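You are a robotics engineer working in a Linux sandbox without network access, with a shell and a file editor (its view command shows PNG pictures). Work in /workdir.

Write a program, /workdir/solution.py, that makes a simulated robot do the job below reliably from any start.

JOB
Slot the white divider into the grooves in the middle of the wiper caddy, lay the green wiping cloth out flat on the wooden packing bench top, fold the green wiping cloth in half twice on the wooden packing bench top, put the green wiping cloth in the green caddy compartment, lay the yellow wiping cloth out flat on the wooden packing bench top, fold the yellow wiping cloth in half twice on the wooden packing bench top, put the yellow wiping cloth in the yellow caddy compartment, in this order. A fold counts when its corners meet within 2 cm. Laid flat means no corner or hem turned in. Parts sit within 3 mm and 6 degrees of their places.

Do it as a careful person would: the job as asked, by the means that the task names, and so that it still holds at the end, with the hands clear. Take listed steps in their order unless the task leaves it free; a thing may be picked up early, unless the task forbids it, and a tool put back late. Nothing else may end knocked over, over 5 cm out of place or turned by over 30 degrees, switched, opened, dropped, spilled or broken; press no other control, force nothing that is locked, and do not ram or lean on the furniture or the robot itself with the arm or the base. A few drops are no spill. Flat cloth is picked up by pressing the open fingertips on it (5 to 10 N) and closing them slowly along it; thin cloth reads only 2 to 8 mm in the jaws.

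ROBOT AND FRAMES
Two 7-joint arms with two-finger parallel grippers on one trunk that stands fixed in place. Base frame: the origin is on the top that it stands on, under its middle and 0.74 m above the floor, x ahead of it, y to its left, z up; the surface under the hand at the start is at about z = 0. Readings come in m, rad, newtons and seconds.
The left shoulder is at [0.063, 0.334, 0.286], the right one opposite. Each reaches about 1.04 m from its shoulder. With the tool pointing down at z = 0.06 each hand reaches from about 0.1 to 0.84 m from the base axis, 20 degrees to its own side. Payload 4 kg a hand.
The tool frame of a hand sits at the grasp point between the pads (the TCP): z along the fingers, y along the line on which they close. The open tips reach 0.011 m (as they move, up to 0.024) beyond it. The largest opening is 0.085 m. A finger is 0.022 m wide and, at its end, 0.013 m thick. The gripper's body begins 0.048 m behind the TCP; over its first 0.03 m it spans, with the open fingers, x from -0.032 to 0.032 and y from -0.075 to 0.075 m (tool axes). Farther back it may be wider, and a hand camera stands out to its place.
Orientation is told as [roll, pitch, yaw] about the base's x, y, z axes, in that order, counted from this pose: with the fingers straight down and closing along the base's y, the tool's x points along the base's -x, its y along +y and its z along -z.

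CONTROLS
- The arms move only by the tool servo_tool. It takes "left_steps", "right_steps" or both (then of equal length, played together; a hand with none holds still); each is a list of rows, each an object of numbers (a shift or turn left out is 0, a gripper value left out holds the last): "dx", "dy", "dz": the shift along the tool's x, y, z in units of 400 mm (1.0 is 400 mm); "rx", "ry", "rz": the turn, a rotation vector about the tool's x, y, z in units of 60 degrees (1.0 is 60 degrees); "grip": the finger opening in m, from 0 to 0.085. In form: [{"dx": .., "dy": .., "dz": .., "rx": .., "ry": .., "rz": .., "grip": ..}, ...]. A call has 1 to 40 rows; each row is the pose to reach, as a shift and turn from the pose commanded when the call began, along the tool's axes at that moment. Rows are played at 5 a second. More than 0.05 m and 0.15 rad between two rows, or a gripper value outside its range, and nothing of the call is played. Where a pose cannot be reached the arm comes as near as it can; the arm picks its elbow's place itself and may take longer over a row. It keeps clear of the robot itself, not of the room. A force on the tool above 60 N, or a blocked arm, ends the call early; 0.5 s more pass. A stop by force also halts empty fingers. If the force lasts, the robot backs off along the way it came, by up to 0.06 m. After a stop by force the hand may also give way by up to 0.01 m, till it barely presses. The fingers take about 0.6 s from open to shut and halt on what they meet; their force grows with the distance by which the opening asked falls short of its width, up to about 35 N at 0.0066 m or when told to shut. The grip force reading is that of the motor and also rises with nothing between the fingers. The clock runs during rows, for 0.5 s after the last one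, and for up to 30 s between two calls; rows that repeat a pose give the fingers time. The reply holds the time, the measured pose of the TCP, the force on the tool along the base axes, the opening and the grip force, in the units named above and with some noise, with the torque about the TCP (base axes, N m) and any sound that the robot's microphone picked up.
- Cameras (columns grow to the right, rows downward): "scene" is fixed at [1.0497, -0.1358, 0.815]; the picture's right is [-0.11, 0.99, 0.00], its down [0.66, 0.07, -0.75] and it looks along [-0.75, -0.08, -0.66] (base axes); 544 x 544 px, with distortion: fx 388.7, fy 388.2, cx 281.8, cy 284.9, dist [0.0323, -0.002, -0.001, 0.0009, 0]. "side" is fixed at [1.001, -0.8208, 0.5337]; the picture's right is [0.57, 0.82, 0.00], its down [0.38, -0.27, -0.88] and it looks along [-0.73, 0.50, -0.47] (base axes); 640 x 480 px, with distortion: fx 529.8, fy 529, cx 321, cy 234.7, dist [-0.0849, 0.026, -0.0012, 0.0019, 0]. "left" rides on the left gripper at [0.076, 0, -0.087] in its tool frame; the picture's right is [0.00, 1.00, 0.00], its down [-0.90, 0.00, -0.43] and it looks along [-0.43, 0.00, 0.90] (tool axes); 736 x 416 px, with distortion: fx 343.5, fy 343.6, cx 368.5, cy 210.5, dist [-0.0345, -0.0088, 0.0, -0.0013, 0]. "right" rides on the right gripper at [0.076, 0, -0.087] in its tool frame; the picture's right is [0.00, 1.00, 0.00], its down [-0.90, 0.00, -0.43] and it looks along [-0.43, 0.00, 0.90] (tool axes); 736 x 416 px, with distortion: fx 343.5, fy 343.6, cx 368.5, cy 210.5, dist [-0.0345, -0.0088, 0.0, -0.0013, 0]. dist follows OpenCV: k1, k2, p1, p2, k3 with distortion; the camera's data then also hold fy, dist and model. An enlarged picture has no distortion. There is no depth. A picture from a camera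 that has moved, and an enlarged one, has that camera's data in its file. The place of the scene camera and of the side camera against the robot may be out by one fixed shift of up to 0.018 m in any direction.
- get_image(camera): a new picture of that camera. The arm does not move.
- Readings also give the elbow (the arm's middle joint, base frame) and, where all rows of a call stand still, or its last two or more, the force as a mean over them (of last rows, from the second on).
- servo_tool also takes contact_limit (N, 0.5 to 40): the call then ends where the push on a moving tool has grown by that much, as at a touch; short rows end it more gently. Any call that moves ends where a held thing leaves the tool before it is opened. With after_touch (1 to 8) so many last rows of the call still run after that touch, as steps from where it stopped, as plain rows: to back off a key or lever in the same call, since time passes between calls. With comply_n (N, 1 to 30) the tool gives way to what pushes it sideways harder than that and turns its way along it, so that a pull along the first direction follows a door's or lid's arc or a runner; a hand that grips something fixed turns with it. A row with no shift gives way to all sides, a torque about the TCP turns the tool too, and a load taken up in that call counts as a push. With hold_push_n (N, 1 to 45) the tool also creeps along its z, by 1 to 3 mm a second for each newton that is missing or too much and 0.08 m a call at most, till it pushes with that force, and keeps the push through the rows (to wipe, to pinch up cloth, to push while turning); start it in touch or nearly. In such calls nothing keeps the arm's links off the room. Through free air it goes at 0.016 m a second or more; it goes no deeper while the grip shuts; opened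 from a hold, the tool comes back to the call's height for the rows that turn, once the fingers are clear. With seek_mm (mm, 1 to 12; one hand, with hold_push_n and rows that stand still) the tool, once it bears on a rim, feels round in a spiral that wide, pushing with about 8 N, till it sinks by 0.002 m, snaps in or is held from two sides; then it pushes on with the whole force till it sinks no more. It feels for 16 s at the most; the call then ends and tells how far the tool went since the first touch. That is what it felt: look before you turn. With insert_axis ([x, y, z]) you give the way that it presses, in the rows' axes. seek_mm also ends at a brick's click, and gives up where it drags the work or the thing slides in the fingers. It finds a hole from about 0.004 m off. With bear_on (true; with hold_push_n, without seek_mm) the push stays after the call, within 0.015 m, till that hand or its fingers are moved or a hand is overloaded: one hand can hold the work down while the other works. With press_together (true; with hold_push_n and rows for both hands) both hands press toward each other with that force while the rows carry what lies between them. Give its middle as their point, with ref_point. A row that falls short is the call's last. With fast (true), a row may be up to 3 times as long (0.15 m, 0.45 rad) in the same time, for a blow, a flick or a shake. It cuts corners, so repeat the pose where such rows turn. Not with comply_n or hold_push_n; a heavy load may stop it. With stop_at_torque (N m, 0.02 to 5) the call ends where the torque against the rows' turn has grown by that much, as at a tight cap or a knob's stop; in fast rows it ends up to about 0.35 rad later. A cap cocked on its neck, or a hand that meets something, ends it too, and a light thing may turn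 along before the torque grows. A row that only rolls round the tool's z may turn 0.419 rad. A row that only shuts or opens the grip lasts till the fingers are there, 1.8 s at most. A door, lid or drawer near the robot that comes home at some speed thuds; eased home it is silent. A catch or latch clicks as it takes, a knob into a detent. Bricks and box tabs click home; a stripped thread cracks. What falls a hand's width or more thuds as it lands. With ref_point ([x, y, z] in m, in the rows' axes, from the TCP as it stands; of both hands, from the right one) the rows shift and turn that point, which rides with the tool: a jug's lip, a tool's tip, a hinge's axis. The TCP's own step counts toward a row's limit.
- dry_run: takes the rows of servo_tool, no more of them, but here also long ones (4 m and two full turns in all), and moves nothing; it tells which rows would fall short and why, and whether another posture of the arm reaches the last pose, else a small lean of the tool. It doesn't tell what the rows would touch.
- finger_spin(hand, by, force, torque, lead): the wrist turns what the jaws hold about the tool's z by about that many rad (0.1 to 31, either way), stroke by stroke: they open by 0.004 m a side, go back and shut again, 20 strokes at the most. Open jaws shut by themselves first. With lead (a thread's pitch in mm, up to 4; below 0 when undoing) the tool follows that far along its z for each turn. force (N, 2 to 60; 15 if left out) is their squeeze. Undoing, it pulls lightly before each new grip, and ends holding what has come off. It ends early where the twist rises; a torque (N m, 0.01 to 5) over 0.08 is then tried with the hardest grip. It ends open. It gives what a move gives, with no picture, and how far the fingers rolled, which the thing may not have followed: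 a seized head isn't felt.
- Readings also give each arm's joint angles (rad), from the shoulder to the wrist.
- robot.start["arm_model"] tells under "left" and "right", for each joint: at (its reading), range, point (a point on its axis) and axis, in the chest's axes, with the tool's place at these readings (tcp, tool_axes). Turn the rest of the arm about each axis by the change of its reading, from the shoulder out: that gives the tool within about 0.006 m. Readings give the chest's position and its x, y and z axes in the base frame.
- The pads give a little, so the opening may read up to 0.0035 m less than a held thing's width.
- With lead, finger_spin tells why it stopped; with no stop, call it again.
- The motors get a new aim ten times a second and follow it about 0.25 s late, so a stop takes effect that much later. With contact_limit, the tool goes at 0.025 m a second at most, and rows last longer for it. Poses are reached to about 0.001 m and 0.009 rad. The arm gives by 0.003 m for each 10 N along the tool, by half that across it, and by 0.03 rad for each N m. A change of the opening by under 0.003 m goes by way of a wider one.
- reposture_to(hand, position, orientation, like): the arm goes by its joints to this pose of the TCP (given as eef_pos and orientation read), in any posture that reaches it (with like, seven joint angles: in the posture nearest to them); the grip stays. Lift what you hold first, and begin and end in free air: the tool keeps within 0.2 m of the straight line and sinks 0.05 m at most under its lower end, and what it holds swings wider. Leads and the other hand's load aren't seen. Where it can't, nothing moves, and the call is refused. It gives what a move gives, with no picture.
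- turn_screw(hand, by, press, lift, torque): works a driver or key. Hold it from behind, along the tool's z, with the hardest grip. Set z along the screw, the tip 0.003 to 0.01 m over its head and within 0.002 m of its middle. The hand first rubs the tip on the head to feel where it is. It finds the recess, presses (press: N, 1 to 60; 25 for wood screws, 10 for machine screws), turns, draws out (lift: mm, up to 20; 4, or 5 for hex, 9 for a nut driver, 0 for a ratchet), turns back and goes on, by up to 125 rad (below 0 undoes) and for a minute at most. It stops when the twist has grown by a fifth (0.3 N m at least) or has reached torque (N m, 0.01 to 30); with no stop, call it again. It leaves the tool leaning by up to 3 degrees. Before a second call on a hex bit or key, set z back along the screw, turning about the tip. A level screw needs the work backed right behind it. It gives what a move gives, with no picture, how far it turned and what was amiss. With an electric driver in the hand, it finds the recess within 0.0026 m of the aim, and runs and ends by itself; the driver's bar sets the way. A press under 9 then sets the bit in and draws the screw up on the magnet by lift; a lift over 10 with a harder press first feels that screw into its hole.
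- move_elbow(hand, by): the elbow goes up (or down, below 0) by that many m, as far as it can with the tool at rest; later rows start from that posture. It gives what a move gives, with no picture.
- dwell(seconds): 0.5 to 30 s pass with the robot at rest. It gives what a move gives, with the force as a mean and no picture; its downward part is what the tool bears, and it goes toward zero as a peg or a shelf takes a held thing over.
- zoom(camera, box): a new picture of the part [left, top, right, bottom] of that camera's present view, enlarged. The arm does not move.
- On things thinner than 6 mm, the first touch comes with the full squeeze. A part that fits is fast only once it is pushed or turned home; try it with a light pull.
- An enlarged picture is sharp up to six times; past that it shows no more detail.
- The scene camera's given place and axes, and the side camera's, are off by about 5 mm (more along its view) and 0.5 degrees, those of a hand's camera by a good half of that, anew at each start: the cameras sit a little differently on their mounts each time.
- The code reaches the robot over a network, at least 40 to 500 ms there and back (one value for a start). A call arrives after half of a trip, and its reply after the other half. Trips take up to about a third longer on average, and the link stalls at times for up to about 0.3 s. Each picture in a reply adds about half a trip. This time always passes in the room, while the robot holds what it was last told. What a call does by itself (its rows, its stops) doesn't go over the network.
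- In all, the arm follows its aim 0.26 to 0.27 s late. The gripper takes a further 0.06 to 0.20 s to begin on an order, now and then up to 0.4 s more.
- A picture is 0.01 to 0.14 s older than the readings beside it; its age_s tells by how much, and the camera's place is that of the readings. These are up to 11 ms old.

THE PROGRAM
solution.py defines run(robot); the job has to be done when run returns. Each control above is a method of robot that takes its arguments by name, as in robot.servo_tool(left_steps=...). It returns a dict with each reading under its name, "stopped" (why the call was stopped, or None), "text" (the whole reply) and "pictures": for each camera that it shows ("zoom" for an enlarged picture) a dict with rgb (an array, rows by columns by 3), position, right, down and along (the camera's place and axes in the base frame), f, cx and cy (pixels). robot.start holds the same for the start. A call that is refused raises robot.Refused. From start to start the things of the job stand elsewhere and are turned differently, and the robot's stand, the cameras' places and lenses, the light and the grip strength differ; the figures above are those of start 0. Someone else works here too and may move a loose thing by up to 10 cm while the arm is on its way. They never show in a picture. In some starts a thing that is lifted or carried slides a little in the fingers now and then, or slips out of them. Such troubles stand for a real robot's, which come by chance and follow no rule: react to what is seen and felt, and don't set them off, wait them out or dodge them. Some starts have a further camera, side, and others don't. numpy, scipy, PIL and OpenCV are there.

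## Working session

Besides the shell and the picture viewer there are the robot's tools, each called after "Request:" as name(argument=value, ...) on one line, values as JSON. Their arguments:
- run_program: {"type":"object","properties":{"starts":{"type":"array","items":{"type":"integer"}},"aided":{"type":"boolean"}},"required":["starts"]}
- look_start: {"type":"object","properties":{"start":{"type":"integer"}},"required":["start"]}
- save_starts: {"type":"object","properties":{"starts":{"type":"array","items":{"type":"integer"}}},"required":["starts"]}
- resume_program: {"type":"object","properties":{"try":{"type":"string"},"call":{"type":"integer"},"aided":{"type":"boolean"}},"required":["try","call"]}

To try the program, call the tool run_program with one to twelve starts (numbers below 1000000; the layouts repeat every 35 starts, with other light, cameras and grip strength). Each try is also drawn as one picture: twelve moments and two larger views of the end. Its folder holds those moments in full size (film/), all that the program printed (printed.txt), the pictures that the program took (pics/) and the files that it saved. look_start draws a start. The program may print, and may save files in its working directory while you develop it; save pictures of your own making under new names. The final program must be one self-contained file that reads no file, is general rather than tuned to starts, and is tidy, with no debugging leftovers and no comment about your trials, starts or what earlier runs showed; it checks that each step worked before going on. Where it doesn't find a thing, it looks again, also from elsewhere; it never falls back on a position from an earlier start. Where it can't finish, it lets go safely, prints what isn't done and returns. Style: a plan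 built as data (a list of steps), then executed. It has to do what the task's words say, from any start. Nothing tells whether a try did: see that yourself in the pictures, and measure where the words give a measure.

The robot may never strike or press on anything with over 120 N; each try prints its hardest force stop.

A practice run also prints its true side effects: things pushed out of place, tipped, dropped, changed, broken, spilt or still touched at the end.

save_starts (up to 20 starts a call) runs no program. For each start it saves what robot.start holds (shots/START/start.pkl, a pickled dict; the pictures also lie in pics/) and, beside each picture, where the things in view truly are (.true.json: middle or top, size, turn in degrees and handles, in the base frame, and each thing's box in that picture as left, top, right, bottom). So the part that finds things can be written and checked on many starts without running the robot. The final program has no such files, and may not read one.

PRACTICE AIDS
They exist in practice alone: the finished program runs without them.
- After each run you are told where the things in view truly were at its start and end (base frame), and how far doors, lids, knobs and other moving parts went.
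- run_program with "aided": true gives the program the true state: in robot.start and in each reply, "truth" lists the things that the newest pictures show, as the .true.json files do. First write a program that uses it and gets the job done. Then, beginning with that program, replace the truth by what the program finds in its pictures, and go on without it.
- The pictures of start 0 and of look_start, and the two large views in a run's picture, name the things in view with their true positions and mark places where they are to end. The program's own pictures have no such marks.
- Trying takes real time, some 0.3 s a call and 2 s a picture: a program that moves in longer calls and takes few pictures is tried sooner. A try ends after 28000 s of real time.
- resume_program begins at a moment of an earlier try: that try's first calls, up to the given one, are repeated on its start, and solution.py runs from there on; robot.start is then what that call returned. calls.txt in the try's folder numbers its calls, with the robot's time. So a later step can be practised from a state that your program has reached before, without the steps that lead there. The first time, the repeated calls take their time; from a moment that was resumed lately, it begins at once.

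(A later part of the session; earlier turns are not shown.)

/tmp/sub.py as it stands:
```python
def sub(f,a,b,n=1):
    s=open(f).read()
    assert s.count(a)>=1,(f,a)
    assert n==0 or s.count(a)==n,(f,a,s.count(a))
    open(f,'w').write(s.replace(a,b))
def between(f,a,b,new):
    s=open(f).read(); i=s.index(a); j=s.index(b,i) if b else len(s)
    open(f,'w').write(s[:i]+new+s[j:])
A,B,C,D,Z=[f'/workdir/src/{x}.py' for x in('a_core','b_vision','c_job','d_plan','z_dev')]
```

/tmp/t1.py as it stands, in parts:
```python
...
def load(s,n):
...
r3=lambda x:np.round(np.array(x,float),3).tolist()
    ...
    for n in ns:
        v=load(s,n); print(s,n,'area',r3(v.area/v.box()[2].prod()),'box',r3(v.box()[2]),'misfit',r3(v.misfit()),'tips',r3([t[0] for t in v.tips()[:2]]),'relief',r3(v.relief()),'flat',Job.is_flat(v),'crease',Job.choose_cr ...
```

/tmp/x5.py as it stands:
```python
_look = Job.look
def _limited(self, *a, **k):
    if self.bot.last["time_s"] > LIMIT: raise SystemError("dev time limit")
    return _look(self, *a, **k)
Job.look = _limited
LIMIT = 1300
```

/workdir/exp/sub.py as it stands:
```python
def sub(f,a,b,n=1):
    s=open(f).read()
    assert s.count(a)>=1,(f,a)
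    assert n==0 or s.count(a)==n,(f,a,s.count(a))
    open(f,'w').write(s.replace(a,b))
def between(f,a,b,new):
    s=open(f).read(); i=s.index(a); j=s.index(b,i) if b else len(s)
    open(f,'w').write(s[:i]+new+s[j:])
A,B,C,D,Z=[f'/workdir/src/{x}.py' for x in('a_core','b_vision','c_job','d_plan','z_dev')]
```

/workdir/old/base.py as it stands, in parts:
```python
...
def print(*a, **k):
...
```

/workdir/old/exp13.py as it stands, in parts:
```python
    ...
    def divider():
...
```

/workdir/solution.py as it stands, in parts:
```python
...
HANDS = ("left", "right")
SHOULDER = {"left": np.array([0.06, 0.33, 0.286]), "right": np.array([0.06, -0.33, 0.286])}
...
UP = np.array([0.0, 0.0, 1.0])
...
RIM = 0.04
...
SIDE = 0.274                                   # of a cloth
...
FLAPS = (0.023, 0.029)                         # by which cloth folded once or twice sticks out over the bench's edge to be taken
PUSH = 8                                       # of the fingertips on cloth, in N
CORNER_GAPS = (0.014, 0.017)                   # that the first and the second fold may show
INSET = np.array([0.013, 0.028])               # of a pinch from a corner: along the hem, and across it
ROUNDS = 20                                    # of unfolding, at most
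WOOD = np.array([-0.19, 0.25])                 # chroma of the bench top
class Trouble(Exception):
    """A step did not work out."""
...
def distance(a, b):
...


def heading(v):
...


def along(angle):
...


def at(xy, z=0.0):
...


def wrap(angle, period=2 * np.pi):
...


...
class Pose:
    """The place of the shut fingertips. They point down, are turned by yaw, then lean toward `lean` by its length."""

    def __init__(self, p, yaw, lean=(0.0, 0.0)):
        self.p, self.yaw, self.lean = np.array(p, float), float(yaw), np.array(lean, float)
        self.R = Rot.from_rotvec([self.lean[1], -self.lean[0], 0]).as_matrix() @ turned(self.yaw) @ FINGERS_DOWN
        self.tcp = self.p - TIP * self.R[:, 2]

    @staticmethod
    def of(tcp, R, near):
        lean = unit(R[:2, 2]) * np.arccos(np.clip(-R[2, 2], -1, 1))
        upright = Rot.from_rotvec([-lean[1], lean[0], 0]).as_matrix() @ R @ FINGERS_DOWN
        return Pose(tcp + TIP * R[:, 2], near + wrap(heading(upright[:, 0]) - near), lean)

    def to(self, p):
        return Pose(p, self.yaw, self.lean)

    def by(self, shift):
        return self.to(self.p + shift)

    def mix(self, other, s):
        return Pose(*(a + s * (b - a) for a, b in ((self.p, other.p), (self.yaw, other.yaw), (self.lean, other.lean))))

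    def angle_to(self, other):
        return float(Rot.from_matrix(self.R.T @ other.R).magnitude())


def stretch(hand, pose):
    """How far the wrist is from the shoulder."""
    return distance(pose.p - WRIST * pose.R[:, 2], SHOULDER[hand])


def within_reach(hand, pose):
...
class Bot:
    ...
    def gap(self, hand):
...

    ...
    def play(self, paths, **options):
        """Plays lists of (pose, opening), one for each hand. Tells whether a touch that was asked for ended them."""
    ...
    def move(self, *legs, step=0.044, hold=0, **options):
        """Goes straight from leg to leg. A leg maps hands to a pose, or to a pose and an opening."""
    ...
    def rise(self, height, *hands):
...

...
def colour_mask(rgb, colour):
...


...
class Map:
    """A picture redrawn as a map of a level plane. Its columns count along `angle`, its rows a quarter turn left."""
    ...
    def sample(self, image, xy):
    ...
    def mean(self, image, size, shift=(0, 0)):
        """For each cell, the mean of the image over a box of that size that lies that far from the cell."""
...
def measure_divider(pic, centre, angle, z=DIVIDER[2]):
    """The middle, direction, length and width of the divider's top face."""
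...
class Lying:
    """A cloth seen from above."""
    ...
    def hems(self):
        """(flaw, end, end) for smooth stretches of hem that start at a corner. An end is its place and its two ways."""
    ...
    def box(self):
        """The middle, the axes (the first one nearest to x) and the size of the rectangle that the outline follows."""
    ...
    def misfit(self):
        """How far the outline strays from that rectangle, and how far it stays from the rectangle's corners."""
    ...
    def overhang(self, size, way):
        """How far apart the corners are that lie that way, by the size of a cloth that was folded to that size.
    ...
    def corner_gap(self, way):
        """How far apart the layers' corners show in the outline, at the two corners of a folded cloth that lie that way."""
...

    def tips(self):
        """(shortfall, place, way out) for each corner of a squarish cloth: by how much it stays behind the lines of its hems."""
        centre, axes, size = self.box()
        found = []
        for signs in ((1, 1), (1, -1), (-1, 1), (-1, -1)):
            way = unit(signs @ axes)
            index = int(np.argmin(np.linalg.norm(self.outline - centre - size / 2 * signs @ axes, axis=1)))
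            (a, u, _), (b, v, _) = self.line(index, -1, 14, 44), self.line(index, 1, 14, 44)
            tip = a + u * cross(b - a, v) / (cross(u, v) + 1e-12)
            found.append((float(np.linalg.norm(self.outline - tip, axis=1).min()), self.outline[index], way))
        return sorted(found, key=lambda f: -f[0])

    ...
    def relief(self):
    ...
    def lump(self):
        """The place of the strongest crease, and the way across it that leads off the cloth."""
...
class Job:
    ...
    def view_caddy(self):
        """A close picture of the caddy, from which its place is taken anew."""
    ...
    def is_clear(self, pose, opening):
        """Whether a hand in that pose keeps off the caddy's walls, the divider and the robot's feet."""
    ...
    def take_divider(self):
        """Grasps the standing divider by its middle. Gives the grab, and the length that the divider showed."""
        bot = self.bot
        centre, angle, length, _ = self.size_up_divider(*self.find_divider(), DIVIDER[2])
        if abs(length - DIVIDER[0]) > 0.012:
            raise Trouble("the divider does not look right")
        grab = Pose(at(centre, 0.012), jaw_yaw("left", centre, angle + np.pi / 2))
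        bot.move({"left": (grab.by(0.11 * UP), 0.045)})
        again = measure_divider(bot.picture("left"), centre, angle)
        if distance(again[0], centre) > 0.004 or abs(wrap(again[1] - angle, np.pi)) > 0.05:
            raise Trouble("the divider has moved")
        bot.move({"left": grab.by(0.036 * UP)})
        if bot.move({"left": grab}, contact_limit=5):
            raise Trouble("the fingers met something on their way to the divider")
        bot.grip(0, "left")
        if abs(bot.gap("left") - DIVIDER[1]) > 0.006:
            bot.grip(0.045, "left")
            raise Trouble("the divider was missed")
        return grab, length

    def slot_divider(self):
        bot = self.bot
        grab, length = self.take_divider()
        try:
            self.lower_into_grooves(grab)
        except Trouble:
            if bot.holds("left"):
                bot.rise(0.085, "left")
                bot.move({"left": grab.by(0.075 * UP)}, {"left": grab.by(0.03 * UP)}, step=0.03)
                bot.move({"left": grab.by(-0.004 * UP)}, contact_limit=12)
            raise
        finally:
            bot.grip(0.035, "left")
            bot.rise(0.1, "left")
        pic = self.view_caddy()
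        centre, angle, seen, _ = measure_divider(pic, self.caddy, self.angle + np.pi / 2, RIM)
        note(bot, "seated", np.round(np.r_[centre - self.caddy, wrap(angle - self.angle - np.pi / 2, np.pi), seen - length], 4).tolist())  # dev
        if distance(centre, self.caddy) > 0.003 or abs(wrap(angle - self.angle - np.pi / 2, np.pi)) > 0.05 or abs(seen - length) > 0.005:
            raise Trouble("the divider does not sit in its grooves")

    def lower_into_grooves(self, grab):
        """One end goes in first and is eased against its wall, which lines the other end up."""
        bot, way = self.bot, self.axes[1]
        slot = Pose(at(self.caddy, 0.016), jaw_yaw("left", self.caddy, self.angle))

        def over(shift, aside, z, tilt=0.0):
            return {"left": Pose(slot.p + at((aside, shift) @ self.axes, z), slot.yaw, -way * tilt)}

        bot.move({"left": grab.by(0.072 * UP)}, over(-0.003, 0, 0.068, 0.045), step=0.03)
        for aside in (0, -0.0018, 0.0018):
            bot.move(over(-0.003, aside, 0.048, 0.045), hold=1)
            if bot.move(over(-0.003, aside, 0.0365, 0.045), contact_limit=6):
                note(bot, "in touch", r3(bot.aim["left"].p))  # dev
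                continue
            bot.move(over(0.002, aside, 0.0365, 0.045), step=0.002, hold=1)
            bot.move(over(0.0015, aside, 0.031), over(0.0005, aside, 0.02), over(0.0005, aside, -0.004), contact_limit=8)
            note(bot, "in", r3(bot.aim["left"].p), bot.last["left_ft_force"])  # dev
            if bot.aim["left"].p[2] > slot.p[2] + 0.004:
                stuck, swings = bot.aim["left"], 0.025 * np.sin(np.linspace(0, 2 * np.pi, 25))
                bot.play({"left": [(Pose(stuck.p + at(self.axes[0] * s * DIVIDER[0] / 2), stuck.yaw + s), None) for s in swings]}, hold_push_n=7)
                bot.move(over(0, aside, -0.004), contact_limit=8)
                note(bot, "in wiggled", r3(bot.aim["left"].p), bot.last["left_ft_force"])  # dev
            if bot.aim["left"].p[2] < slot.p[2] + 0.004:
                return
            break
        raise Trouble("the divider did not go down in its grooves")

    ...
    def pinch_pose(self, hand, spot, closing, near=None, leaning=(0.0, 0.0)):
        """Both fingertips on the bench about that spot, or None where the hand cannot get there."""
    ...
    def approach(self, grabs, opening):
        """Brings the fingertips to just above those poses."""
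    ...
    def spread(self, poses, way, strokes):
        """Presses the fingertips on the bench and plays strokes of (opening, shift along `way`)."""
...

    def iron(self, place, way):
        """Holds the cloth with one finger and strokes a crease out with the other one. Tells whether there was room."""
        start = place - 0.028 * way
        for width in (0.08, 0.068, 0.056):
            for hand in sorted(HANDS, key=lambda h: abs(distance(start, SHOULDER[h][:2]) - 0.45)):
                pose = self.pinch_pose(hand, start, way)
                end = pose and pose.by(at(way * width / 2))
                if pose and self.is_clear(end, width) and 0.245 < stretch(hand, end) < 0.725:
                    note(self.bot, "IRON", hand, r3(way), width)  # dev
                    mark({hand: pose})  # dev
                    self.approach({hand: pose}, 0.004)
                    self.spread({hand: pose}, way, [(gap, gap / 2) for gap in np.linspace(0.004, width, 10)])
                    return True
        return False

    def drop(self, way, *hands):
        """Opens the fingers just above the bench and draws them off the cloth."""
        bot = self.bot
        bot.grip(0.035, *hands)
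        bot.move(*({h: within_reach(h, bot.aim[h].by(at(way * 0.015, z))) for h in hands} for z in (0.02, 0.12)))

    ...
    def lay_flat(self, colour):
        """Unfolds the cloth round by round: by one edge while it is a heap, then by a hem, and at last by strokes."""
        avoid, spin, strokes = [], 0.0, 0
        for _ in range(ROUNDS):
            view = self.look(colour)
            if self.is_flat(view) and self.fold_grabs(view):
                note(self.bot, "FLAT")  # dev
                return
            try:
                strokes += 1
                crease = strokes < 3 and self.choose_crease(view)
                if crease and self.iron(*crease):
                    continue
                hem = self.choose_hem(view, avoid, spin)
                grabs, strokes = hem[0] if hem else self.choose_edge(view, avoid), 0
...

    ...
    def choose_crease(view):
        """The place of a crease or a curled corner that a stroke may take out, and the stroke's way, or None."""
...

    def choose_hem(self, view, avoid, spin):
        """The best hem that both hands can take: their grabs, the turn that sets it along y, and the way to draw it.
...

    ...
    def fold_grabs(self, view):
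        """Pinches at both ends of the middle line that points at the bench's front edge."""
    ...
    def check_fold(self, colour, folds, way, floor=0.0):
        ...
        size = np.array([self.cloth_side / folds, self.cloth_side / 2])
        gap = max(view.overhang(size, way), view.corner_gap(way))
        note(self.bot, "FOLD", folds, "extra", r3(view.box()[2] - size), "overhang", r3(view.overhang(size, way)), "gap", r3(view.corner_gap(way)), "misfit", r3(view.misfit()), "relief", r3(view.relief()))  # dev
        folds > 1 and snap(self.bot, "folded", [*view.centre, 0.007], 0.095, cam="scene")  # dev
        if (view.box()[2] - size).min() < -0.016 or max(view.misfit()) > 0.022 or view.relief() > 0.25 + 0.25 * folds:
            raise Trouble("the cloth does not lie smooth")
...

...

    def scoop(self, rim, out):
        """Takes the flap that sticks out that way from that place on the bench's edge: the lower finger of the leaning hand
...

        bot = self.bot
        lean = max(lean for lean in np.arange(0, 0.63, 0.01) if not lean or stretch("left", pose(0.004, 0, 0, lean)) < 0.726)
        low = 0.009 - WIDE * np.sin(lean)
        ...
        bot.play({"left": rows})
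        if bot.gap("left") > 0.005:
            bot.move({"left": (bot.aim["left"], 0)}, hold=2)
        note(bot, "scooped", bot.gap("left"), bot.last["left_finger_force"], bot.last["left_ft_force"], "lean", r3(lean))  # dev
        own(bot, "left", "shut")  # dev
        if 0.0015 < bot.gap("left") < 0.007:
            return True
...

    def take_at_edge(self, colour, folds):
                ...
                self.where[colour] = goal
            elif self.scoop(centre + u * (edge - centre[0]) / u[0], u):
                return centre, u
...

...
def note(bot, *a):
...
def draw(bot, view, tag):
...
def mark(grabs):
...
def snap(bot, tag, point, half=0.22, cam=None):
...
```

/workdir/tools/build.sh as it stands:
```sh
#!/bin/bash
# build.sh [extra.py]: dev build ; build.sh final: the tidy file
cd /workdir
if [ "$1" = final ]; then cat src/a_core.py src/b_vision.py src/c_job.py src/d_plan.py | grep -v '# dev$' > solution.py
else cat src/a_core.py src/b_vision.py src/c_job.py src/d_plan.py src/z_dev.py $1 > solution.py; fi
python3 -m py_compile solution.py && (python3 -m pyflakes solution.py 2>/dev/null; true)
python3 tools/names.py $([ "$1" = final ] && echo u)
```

View /workdir/view/a.png

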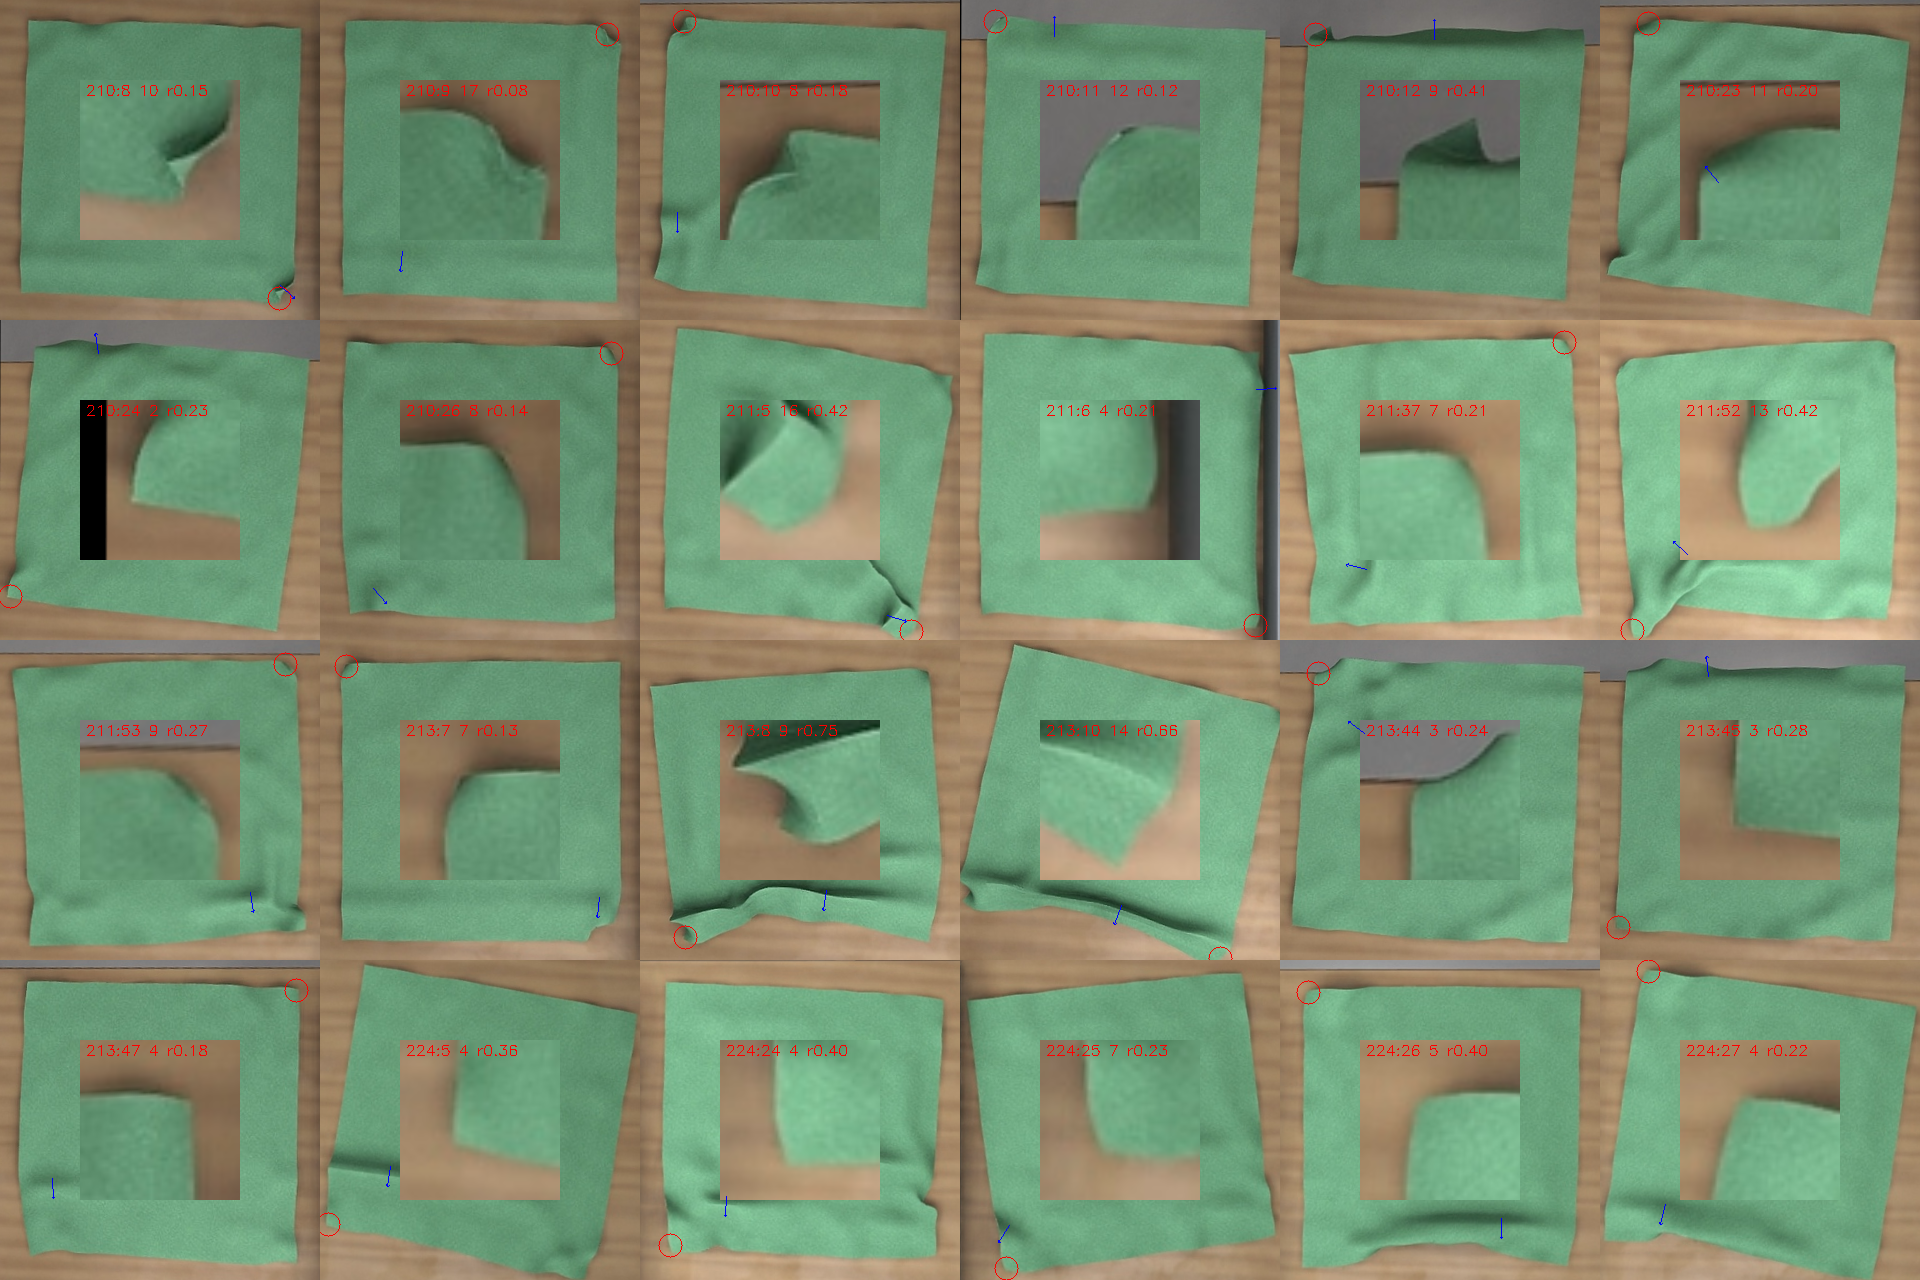

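```bash
cd /workdir; grep -E "\] in " runs/*/log.txt | sed 's/runs\///; s/log.txt://' | tail -50; cat runs/110_start224/calls.txt | sed -n 20,45p | cut -c1-200; ls runs/110_start224 | grep -v '^[vw][0-9]'
```

```text
029_start5/[141] in [0.343, -0.087, 0.057] [-0.4, 0.6, -0.4]
029_start5/[184] in [0.346, -0.083, 0.051] [0.3, 0.0, 2.6]
029_start5/[225] in [0.345, -0.081, 0.049] [-0.6, -0.2, 1.2]
029_start5/[271] in [0.345, -0.085, 0.015] [-0.4, -0.6, 0.5]
029_start6/[58] in [0.346, -0.085, 0.015] [-0.6, -0.1, 0.8]
032_start101/[64] in [0.345, -0.084, 0.016] [0.4, 0.0, 0.9]
032_start102/[59] in [0.345, -0.084, 0.015] [-0.1, 1.2, 0.6]
032_start103/[58] in [0.343, -0.085, 0.017] [0.5, 0.0, 0.4]
032_start104/[61] in [0.345, -0.086, 0.017] [-1.1, 0.5, 0.9]
032_start105/[54] in [0.346, -0.085, 0.017] [-0.2, 0.5, 0.6]
032_start106/[57] in [0.346, -0.086, 0.016] [-0.7, -0.3, 0.6]
032_start107/[62] in [0.345, -0.084, 0.017] [0.8, 0.2, 0.7]
032_start108/[56] in [0.346, -0.085, 0.016] [0.2, -1.1, 4.7]
032_start14/[66] in [0.347, 0.312, 0.056] [0.2, 0.8, 0.0]
032_start14/[138] in [0.345, 0.315, 0.016] [0.9, -0.3, 0.4]
032_start23/[55] in [0.344, 0.317, 0.04] [-0.1, 0.0, 1.3]
032_start23/[126] in [0.343, 0.312, 0.019] [0.0, -1.1, 1.7]
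032_start5/[61] in [0.345, -0.084, 0.015] [0.6, 0.5, 0.6]
032_start8/[56] in [0.345, 0.316, 0.016] [0.3, 1.5, 1.9]
033_start14/[68] in [0.345, 0.314, 0.016] [-0.9, 1.0, 2.1]
033_start2/[64] in [0.346, -0.085, 0.035] [0.5, -0.1, 1.8]
033_start2/[69] in [0.345, -0.083, 0.034] [-0.2, 1.7, 1.9]
033_start2/[147] in [0.344, -0.078, 0.015] [1.4, -0.2, 0.7]
033_start3/[64] in [0.345, -0.085, 0.016] [0.0, 1.0, 1.1]
033_start6/[59] in [0.345, -0.086, 0.017] [-0.2, -0.4, 0.1]
043_start10/[58] in [0.346, -0.083, 0.017] [0.3, 1.0, 0.3]
043_start7/[65] in [0.345, -0.084, 0.016] [0.9, -0.6, 0.6]
043_start8/[56] in [0.344, 0.317, 0.016] [-0.3, 0.4, 1.2]
043_start9/[52] in [0.346, -0.084, 0.016] [-0.8, 0.7, 0.5]
046_start10/[59] in [0.346, -0.083, 0.017] [0.7, 0.4, 0.6]
046_start2/[64] in [0.345, -0.085, 0.034] [0.7, 0.6, 0.3]
046_start2/[71] in wiggled [0.345, -0.086, 0.033] [0.0, 0.1, 0.4]
046_start2/[152] in [0.347, -0.085, 0.017] [-0.4, 0.1, 0.8]
046_start7/[67] in [0.346, -0.084, 0.016] [0.6, -0.5, 0.4]
046_start9/[54] in [0.346, -0.084, 0.016] [0.0, 0.9, 0.4]
106_start100/[63] in touch [0.345, -0.087, 0.059]
106_start100/[66] in touch [0.344, -0.087, 0.059]
106_start100/[69] in touch [0.348, -0.087, 0.058]
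106_start100/[154] in [0.348, -0.084, 0.016] [0.5, 0.9, 5.3]
106_start101/[60] in [0.347, -0.085, 0.017] [-0.6, 0.4, 0.9]
106_start102/[58] in [0.345, -0.085, 0.017] [0.9, -0.3, 1.3]
106_start119/[67] in [0.343, 0.317, 0.016] [0.7, 1.5, 0.8]
110_start210/[58] in [0.344, -0.086, 0.016] [-0.5, 0.1, 1.4]
110_start211/[53] in [0.344, -0.084, 0.017] [-0.7, 0.4, 1.4]
110_start213/[59] in [0.344, -0.083, 0.019] [0.5, 0.7, 0.5]
110_start224/[66] in [0.345, 0.317, 0.02] [0.4, 0.1, -1.2]
110_start224/[72] in wiggled [0.344, 0.317, 0.02] [0.3, 1.2, 1.1]
110_start224/[142] in [0.344, 0.317, 0.02] [-0.6, -0.2, -0.6]
110_start224/[148] in wiggled [0.342, 0.317, 0.02] [0.1, 0.7, 0.3]
110_start224/[219] in [0.343, 0.32, 0.017] [0.3, -0.1, 0.6]
20 49.0 s servo_tool
21 51.1 s servo_tool
22 52.9 s servo_tool
23 58.1 s servo_tool
24 59.8 s servo_tool
25 60.8 s servo_tool
26 61.9 s servo_tool
27 63.4 s servo_tool
28 65.7 s servo_tool
29 71.4 s servo_tool
30 72.4 s servo_tool
31 73.5 s servo_tool
32 78.2 s servo_tool
33 80.3 s servo_tool
34 82.5 s servo_tool
35 83.8 s servo_tool
36 84.8 s servo_tool
37 85.9 s servo_tool
38 88.6 s servo_tool
39 89.4 s servo_tool
40 90.2 s servo_tool
41 93.7 s servo_tool
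42 93.8 s get_image
43 94.0 s get_image
44 99.6 s servo_tool
45 99.7 s get_image
calls.txt
film
film.png
log.txt
pics
printed.txt
solution.py
```

```bash
cd /workdir; cp -r src old/src_0450; cat > /tmp/e1.py <<'E'
exec(open('/tmp/sub.py').read())
# scoop
sub(A,'PUSH = 8 ','GRASPS = ((0.002, 0.007), (0.0033, 0.0145))    # between which the jaws read with all layers of such a flap in them\nPUSH = 8 ')
sub(A,'ROUNDS = 20 ','ROUNDS = 30 ')
sub(C,'def scoop(self, rim, out):','def scoop(self, rim, out, thinnest, thickest):')
sub(C,'np.arange(0, 0.63, 0.01) if not lean','np.arange(0, 0.545, 0.01) if not lean')
sub(C,'''        if bot.gap("left") > 0.005:
            bot.move''','''        if bot.gap("left") > 0.005 or bot.last["left_finger_force"] < 15:
            bot.move''')
sub(C,'if 0.0015 < bot.gap("left") < 0.007:','if thinnest < bot.gap("left") < thickest:')
sub(C,'/ u[0], u):','/ u[0], u, *GRASPS[folds - 1]):')
# top layer
sub(B,'''    def tips(self):''','''    def top_gap(self, way):
        """How far the top layer's corner stays behind the outline's corner that lies that way and to its left, by the lines that its hems draw."""
        centre, axes, size = self.box()
        m = Map(self.pic, centre, self.z, size.max() / 2 + 0.01, 0.0005)
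        shade = np.log(m.rgb.astype(np.float32) + 4).mean(-1)
        lines = cv2.GaussianBlur(shade, (0, 0), 1) - cv2.GaussianBlur(shade, (0, 0), 2.5)
        lines *= ndimage.binary_erosion(colour_mask(m.rgb, self.colour), iterations=7)
        inward = -axes * np.sign(axes @ along(heading(way) + np.pi / 4))[:, None]
        depth, slope, run = np.mgrid[0.003:0.04:0.0005, -0.3:0.3:25j, 0.012:0.042:0.0005]
        behind = []
        for u, v in (inward, inward[::-1]):
            places = centre - size / 2 @ inward + (depth + slope * (run - 0.012))[..., None] * u + run[..., None] * v
            strength = np.abs(m.sample(lines, places).mean(-1)).max(1)
            behind.append(depth[strength.argmax(), 0, 0] if strength.max() > 0.015 else 0.0)
        return float(np.hypot(*behind))

    def tips(self):''')
sub(C,'gap = max(view.overhang(size, way), view.corner_gap(way))','gap = max(view.overhang(size, way), view.corner_gap(way), view.top_gap(way) if folds > 1 else 0)')
sub(C,'"gap", r3(view.corner_gap(way)),','"gap", r3(view.corner_gap(way)), "top", r3(view.top_gap(way)),')
sub(C,'''        folds > 1 and snap(self.bot, "folded", [*view.centre, 0.007], 0.095, cam="scene")  # dev
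''','')
# tips also see a blunt corner
sub(B,'''by how much it stays behind the lines of its hems."""''','''by how much it stays behind the lines of its hems,
        or well behind the rectangle."""''')
sub(B,'''            index = int(np.argmin(np.linalg.norm(self.outline - centre - size / 2 * signs @ axes, axis=1)))
''','''            blunt = np.linalg.norm(self.outline - centre - size / 2 * signs @ axes, axis=1)
            index = int(blunt.argmin())
''')
sub(B,'found.append((float(np.linalg.norm(self.outline - tip, axis=1).min()), self.outline[index], way))','found.append((float(max(np.linalg.norm(self.outline - tip, axis=1).min(), blunt[index] - 0.0075)), self.outline[index], way))')
# ironing
between(C,'    def iron(self','    def drop(self','''    def iron(self, strokes):
        """Holds the cloth with one finger and strokes it with the other one, by the first of those strokes that there is room for."""
        for start, way, first, last, lean in strokes:
            for hand in sorted(HANDS, key=lambda h: abs(distance(start, SHOULDER[h][:2]) - 0.45)):
                pose = self.pinch_pose(hand, start, way)
                end = pose and pose.by(at(way * last / 2))
                if pose and self.is_clear(end, last) and 0.245 < stretch(hand, end) < 0.725:
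                    pose = Pose(pose.p, pose.yaw, pose.lean + lean * way)
                    note(self.bot, "IRON", hand, r3(way), first, last)  # dev
                    mark({hand: pose})  # dev
                    self.approach({hand: pose.by(at(way * first / 2))}, first)
                    self.spread({hand: pose}, way, [(gap, gap / 2) for gap in np.arange(first, last + 0.001, 0.006)])
                    return True
        return False

''')
sub(C,'''                crease = strokes < 3 and self.choose_crease(view)
                if crease and self.iron(*crease):
''','''                if strokes < 5 and not self.is_flat(view) and self.iron(self.choose_strokes(view)):
''')
between(C,'    @staticmethod\n    def is_flat','    def choose_hem','''    @staticmethod
    def is_flat(view):
        size = view.box()[2]
        square = np.abs(size - SIDE).max() < 0.012 and np.ptp(size) < 0.009 and view.misfit()[0] < 0.012
        return square and view.tips()[0][0] < 0.0065 and view.relief() < 0.3

    @staticmethod
    def choose_strokes(view):
        """Strokes that may take out a ridge or a curled corner: where the one finger holds, the other one's way,
        the first and the last opening, and the lean that keeps the weight on the holding finger."""
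        if view.area < 0.88 * SIDE ** 2 or view.box()[2].min() < SIDE - 0.035 or view.misfit()[1] > 0.03:
            return []
        (missing, tip, out), (place, way) = view.tips()[0], view.lump()
        if missing > 0.0065 and (view.relief() < 0.3 or distance(place, tip) < 0.035):
            depth = 0.032 + (distance(place, tip) if view.relief() >= 0.3 else 0.006)
            ways = [along(heading(out) + turn) for turn in (0, 0.45, -0.45)]
            return [(tip - depth * u, u, 0.004, depth + beyond, 0.015) for beyond in (0.014, 0.002) for u in ways if missing < 0.025]
        if view.relief() < 0.17:
            return []
        if view.map.sample(view.mask, [place + 0.022 * way])[0]:
            return [(place - 0.014 * way, way, 0.028, last, 0.0) for last in (0.058, 0.046)]
        return [(place - 0.028 * way, way, 0.004, last, 0.015) for last in (0.058, 0.046)]

''')
# divider
sub(C,'''        pic = self.view_caddy()
        centre, angle, seen, _ = measure_divider(pic, self.caddy, self.angle + np.pi / 2, RIM)
        note(bot, "seated", np.round(np.r_[centre - self.caddy, wrap(angle - self.angle - np.pi / 2, np.pi), seen - length], 4).tolist())  # dev
        if distance(centre, self.caddy) > 0.003 or abs(wrap(angle - self.angle - np.pi / 2, np.pi)) > 0.05 or abs(seen - length) > 0.005:
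            raise Trouble("the divider does not sit in its grooves")
''','''        top = self.press_home()
        centre, angle, _, _ = measure_divider(self.view_caddy(), self.caddy, self.angle + np.pi / 2, RIM)
        note(bot, "seated", np.round(np.r_[centre - self.caddy, wrap(angle - self.angle - np.pi / 2, np.pi), top], 4).tolist())  # dev
        if distance(centre, self.caddy) > 0.003 or abs(wrap(angle - self.angle - np.pi / 2, np.pi)) > 0.05 or abs(top - RIM) > 0.0032:
            raise Trouble("the divider does not sit in its grooves")

    def press_home(self):
        """Presses the shut fingertips on the divider. Gives the height of its top."""
        bot = self.bot
        top = bot.aim["left"].to(at(self.caddy, RIM))
        bot.move({"left": (top.by(0.05 * UP), 0.004)}, {"left": top.by(0.012 * UP)}, hold=1)
        bot.play({"left": [(top.by(0.006 * UP), 0.004)] * 8}, hold_push_n=10)
        height = bot.aim["left"].p[2]
        bot.rise(0.1, "left")
        return height
''')
sub(C,'''        """Grasps the standing divider by its middle. Gives the grab, and the length that the divider showed."""''','''        """Grasps the standing divider by its middle. Gives the grab."""''')
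sub(C,'return grab, length','return grab')
sub(C,'grab, length = self.take_divider()','grab = self.take_divider()')
sub(C,'''            if bot.aim["left"].p[2] < slot.p[2] + 0.004:
                return''','''            if bot.aim["left"].p[2] < slot.p[2] + 0.008:
                return''')
sub(C,'''            if bot.aim["left"].p[2] > slot.p[2] + 0.004:''','''            if bot.aim["left"].p[2] > slot.p[2] + 0.005:''')
E
python3 /tmp/e1.py; sed -i 's/LIMIT = 1300/LIMIT = 1500/' /tmp/x5.py; tools/build.sh /tmp/x5.py
sed -i "s/'crease',Job.choose_crease(v) is not None/'strokes',[(r3(s[1]),s[2],r3(s[3])) for s in Job.choose_strokes(v)[:1]]/" /tmp/t1.py; python3 /tmp/t1.py | cut -c1-8,20-200
cat > /tmp/t4.py <<'E'
import pickle,glob
exec(open('solution.py').read().split('_LOG = open')[0])
for f in sorted(glob.glob('runs/10[5-9]*/w*.pkl')+glob.glob('runs/11[0-9]*/w*.pkl')):
    pic,colour,c,z=pickle.load(open(f,'rb'))
    if z<0.005 or pic['f']<600: continue
    pic['rgb']=cv2.imdecode(pic['rgb'],1); v=Lying(pic,colour,c,z)
    way=np.array([-1,0]) if z<0.01 else np.array([0,1 if v.centre[1]<0.1 else -1])
    print(f[5:],'top %.3f gap %.3f over %.3f relief %.2f'%(v.top_gap(way),v.corner_gap(way),v.overhang(np.array([.138,.138]),way),v.relief()),np.round(v.misfit(),3))
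E
python3 /tmp/t4.py; grep -l ivider shots/*/pics/*.true.json | head -1 | xargs cat | head -60
```

```text
undefined set() set()
210 8 arx [0.273, 0.272] misfit [0.009, 0.012] tips [0.01, 0.003] relief 0.15 flat False strokes [([-0.733, -0.68], 0.004, 0.052)] c [0.396, 0.171]
210 9 arx [0.274, 0.271] misfit [0.01, 0.014] tips [0.017, 0.003] relief 0.081 flat False strokes [([0.695, -0.719], 0.004, 0.052)] c [0.397, 0.184]
210 10 aox [0.274, 0.272] misfit [0.011, 0.013] tips [0.008, 0.003] relief 0.185 flat False strokes [([0.756, 0.654], 0.004, 0.052)] c [0.41, 0.178]
210 11 aox [0.273, 0.274] misfit [0.006, 0.007] tips [0.012, 0.003] relief 0.124 flat False strokes [([0.744, 0.668], 0.004, 0.052)] c [0.446, 0.209]
210 12 aox [0.262, 0.273] misfit [0.02, 0.016] tips [0.009, 0.004] relief 0.405 flat False strokes [([1.0, 0.001], 0.004, 0.058)] c [0.453, 0.22]
210 23 aox [0.271, 0.27] misfit [0.012, 0.016] tips [0.011, 0.002] relief 0.199 flat False strokes [([0.788, 0.616], 0.004, 0.052)] c [0.413, 0.178]
210 24 aox [0.271, 0.273] misfit [0.014, 0.017] tips [0.009, 0.002] relief 0.226 flat False strokes [([0.78, 0.626], 0.004, 0.052)] c [0.448, 0.21]
210 26 ax [0.273, 0.272] misfit [0.01, 0.012] tips [0.008, 0.004] relief 0.139 flat False strokes [([0.694, -0.72], 0.004, 0.052)] c [0.405, 0.18]
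210 27 aox [0.273, 0.273] misfit [0.004, 0.006] tips [0.003, 0.003] relief 0.084 flat True strokes [] c [0.412, 0.171]
211 5 arx [0.273, 0.274] misfit [0.017, 0.02] tips [0.016, 0.012] relief 0.421 flat False strokes [([-0.795, -0.606], 0.004, 0.075)] c [0.4, 0.185]
211 6 ar [0.282, 0.277] misfit [0.01, 0.012] tips [0.005, 0.004] relief 0.208 flat True strokes [([0.055, -0.998], 0.004, 0.058)] c [0.347, 0.147]
211 7 arx [0.278, 0.278] misfit [0.035, 0.048] tips [0.041, 0.005] relief 0.262 flat False strokes [] c [0.421, 0.174]
211 9 arx [0.271, 0.278] misfit [0.015, 0.012] tips [0.006, 0.005] relief 0.675 flat False strokes [([-1.0, -0.022], 0.028, 0.058)] c [0.404, 0.171]
211 10 aox [0.28, 0.279] misfit [0.007, 0.007] tips [0.006, 0.005] relief 0.12 flat True strokes [] c [0.373, 0.164]
211 37 aox [0.279, 0.271] misfit [0.011, 0.008] tips [0.007, 0.002] relief 0.208 flat False strokes [([0.732, -0.681], 0.004, 0.052)] c [0.403, 0.197]
211 38 aox [0.28, 0.282] misfit [0.004, 0.005] tips [0.003, 0.001] relief 0.088 flat True strokes [] c [0.403, 0.188]
211 52 aox [0.274, 0.274] misfit [0.024, 0.02] tips [0.013, 0.013] relief 0.417 flat False strokes [([0.676, 0.737], 0.028, 0.058)] c [0.401, 0.185]
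211 53 aox [0.279, 0.277] misfit [0.011, 0.013] tips [0.009, 0.004] relief 0.272 flat False strokes [([0.747, -0.664], 0.004, 0.052)] c [0.424, 0.192]
213 7 arx [0.277, 0.276] misfit [0.015, 0.019] tips [0.012, 0.007] relief 0.125 flat False strokes [([-0.707, -0.707], 0.004, 0.052)] c [0.395, 0.173]
213 8 arx [0.258, 0.275] misfit [0.023, 0.016] tips [0.009, 0.006] relief 0.745 flat False strokes [([-0.989, 0.147], 0.028, 0.058)] c [0.404, 0.215]
213 9 arx [0.263, 0.274] misfit [0.017, 0.01] tips [0.007, 0.006] relief 0.594 flat False strokes [([-0.999, 0.054], 0.028, 0.058)] c [0.353, 0.216]
213 10 aox [0.259, 0.277] misfit [0.017, 0.011] tips [0.014, 0.007] relief 0.661 flat False strokes [([-0.951, 0.309], 0.004, 0.058)] c [0.303, 0.202]
213 12 aox [0.269, 0.273] misfit [0.012, 0.011] tips [0.007, 0.003] relief 0.441 flat False strokes [([-0.996, 0.09], 0.028, 0.058)] c [0.263, 0.148]
213 13 aox [0.277, 0.274] misfit [0.008, 0.009] tips [0.002, 0.002] relief 0.14 flat True strokes [] c [0.243, 0.153]
213 17 a [0.272, 0.278] misfit [0.005, 0.005] tips [0.002, 0.001] relief 0.273 flat True strokes [([1.0, -0.011], 0.028, 0.058)] c [0.423, 0.19]
213 44 aox [0.276, 0.274] misfit [0.017, 0.022] tips [0.014, 0.003] relief 0.243 flat False strokes [([0.743, 0.669], 0.004, 0.052)] c [0.441, 0.202]
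213 45 aox [0.272, 0.276] misfit [0.011, 0.013] tips [0.005, 0.003] relief 0.278 flat True strokes [([0.994, 0.107], 0.004, 0.058)] c [0.449, 0.215]
213 47 aox [0.275, 0.275] misfit [0.011, 0.013] tips [0.005, 0.004] relief 0.184 flat True strokes [([-0.999, -0.055], 0.028, 0.058)] c [0.416, 0.178]
213 48 a [0.276, 0.277] misfit [0.006, 0.007] tips [0.003, 0.002] relief 0.109 flat True strokes [] c [0.408, 0.187]
224 5 arx [0.27, 0.277] misfit [0.008, 0.011] tips [0.004, 0.002] relief 0.358 flat False strokes [([-0.989, 0.148], 0.028, 0.058)] c [0.404, 0.016]
224 7 arx [0.276, 0.277] misfit [0.004, 0.005] tips [0.003, 0.003] relief 0.121 flat True strokes [] c [0.392, 0.066]
224 24 aox [0.266, 0.275] misfit [0.012, 0.012] tips [0.004, 0.003] relief 0.397 flat False strokes [([-0.998, 0.069], 0.028, 0.058)] c [0.409, 0.059]
224 25 aox [0.273, 0.275] misfit [0.006, 0.007] tips [0.007, 0.004] relief 0.229 flat False strokes [([-0.79, 0.613], 0.004, 0.052)] c [0.369, 0.069]
224 26 aox [0.273, 0.273] misfit [0.018, 0.01] tips [0.005, 0.003] relief 0.398 flat False strokes [([-1.0, 0.021], 0.028, 0.058)] c [0.419, 0.045]
224 27 aox [0.274, 0.275] misfit [0.014, 0.007] tips [0.004, 0.004] relief 0.22 flat False strokes [([-0.971, 0.239], 0.028, 0.058)] c [0.372, 0.037]
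224 28 aox [0.278, 0.276] misfit [0.004, 0.006] tips [0.004, 0.002] relief 0.081 flat True strokes [] c [0.412, 0.046]
224 44 aox [0.274, 0.275] misfit [0.008, 0.01] tips [0.003, 0.002] relief 0.189 flat True strokes [([0.987, 0.159], 0.004, 0.058)] c [0.413, 0.038]
105_start8/w05.pkl top 0.007 gap 0.021 over 0.010 relief 0.25 [0.009 0.01 ]
105_start8/w08.pkl top 0.005 gap 0.020 over 0.009 relief 0.32 [0.008 0.01 ]
105_start8/w10.pkl top 0.015 gap 0.020 over 0.009 relief 0.35 [0.008 0.009]
105_start8/w12.pkl top 0.015 gap 0.020 over 0.009 relief 0.34 [0.008 0.01 ]
105_start8/w17.pkl top 0.007 gap 0.009 over 0.006 relief 0.37 [0.003 0.005]
106_start102/w09.pkl top 0.007 gap 0.000 over 0.002 relief 0.15 [0.003 0.004]
106_start102/w15.pkl top 0.005 gap 0.000 over 0.005 relief 0.14 [0.003 0.003]
107_start8/w07.pkl top 0.007 gap 0.000 over 0.001 relief 0.62 [0.004 0.005]
108_start8/w06.pkl top 0.007 gap 0.000 over 0.000 relief 0.17 [0.003 0.004]
108_start8/w17.pkl top 0.017 gap 0.022 over 0.014 relief 0.17 [0.007 0.008]
109_start8/w06.pkl top 0.009 gap 0.000 over 0.002 relief 0.23 [0.004 0.004]
109_start8/w12.pkl top 0.008 gap 0.000 over 0.009 relief 0.20 [0.004 0.006]
110_start210/w31.pkl top 0.010 gap 0.000 over 0.000 relief 0.27 [0.004 0.005]
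110_start210/w37.pkl top 0.011 gap 0.000 over 0.003 relief 0.37 [0.011 0.01 ]
110_start211/w14.pkl top 0.015 gap 0.000 over 0.009 relief 0.34 [0.003 0.005]
110_start211/w42.pkl top 0.018 gap 0.019 over 0.106 relief 0.44 [0.034 0.047]
110_start213/w21.pkl top 0.025 gap 0.009 over 0.007 relief 0.58 [0.004 0.005]
110_start213/w52.pkl top 0.017 gap 0.000 over 0.004 relief 0.45 [0.005 0.007]
110_start224/w14.pkl top 0.017 gap 0.025 over 0.011 relief 0.69 [0.011 0.011]
110_start224/w32.pkl top 0.007 gap 0.006 over 0.000 relief 0.16 [0.003 0.005]
110_start224/w38.pkl top 0.005 gap 0.011 over 0.008 relief 0.15 [0.004 0.004]
110_start224/w48.pkl top 0.009 gap 0.008 over 0.002 relief 0.18 [0.004 0.006]
110_start224/w54.pkl top 0.000 gap 0.002 over 0.000 relief 0.19 [0.004 0.003]
112_start8/w06.pkl top 0.008 gap 0.000 over 0.001 relief 0.12 [0.003 0.005]
{"time_s": 0.0, "things": [{"name": "white divider", "centre": [0.409, 0.117, 0.018], "size": [0.178, 0.016, 0.036], "yaw": -48.0, "tilt": 0, "foot_top_z": [0.0, 0.036], "box": [451, -19, 555, 56]}, {"name": "green wiping cloth", "centre": [0.433, -0.723, 0.016], "corners": [[0.535, -0.69, 0.006], [0.394, -0.582, 0.001], [0.313, -0.749, 0.01], [0.397, -0.822, 0.001]], "top_z": 0.056}, {"name": "wooden packing bench top", "top": [0.17, -0.225, 0.0], "size": [1.23, 0.78], "yaw": -90.0}, {"name": "green caddy compartment", "top": [0.44, -0.085, 0.004], "size": [0.178, 0.174], "yaw": 90.0}, {"name": "yellow wiping cloth", "centre": [0.128, -0.664, 0.022], "corners": [[0.223, -0.671, 0.001], [0.072, -0.58, 0.018], [0.027, -0.695, 0.014], [0.118, -0.759, 0.001]], "top_z": 0.064}, {"name": "yellow caddy compartment", "top": [0.25, -0.085, 0.004], "size": [0.178, 0.174], "yaw": 90.0}, {"name": "wiper caddy", "centre": [0.345, -0.085, 0.02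], "size": [0.186, 0.372, 0.04], "yaw": 90.0, "tilt": 0, "foot_top_z": [0.0, 0.04], "box": [198, -20, 421, 124]}]}
```

```bash
cd /workdir; cat > /tmp/e2.py <<'E'
exec(open('/tmp/sub.py').read())
sub(C,'''            if self.is_flat(view) and self.fold_grabs(view):
''','''            flat, on_bench = self.is_flat(view), view.outline[:, 0].max() < self.edge + 0.007
            if flat and on_bench and self.fold_grabs(view):
''')
sub(C,'if strokes < 5 and not self.is_flat(view) and self.iron','if strokes < 5 and on_bench and not flat and self.iron')
E
python3 /tmp/e2.py; tools/build.sh /tmp/x5.py; for r in 032 106 110; do for d in runs/${r}_*; do echo $d $(stat -c %y $d/solution.py $d/log.txt | cut -c12-19) $(tail -1 $d/calls.txt); done; done
```

```text
undefined set() set()
runs/032_start101 14:45:07 14:47:03 31 71.4 s reposture_to
runs/032_start102 14:44:34 14:46:25 30 65.7 s reposture_to
runs/032_start103 14:44:03 14:46:03 31 64.8 s reposture_to
runs/032_start104 14:45:05 14:46:52 30 69.0 s reposture_to
runs/032_start105 14:44:35 14:46:22 30 61.4 s reposture_to
runs/032_start106 14:44:03 14:46:01 31 64.1 s reposture_to
runs/032_start107 14:44:05 14:46:08 31 69.0 s reposture_to
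runs/032_start108 14:45:06 14:46:57 30 62.7 s reposture_to
runs/032_start14 14:44:02 14:47:55 65 145.8 s reposture_to
runs/032_start23 14:44:33 14:48:03 65 129.7 s get_image
runs/032_start5 14:44:32 14:46:22 29 65.0 s get_image
runs/032_start8 14:45:07 14:46:58 30 62.2 s reposture_to
runs/106_start100 01:55:34 02:15:17 140 384.9 s servo_tool
runs/106_start101 01:55:34 02:39:52 218 632.0 s servo_tool
runs/106_start102 01:55:33 02:24:54 147 403.3 s zoom
runs/106_start119 01:55:33 02:10:02 101 249.9 s servo_tool
runs/110_start210 03:10:37 04:11:21 454 1325.3 s servo_tool
runs/110_start211 03:10:37 04:08:38 457 1319.0 s servo_tool
runs/110_start213 03:10:41 04:10:52 520 1340.4 s servo_tool
runs/110_start224 03:10:34 04:05:16 506 1286.7 s zoom
```

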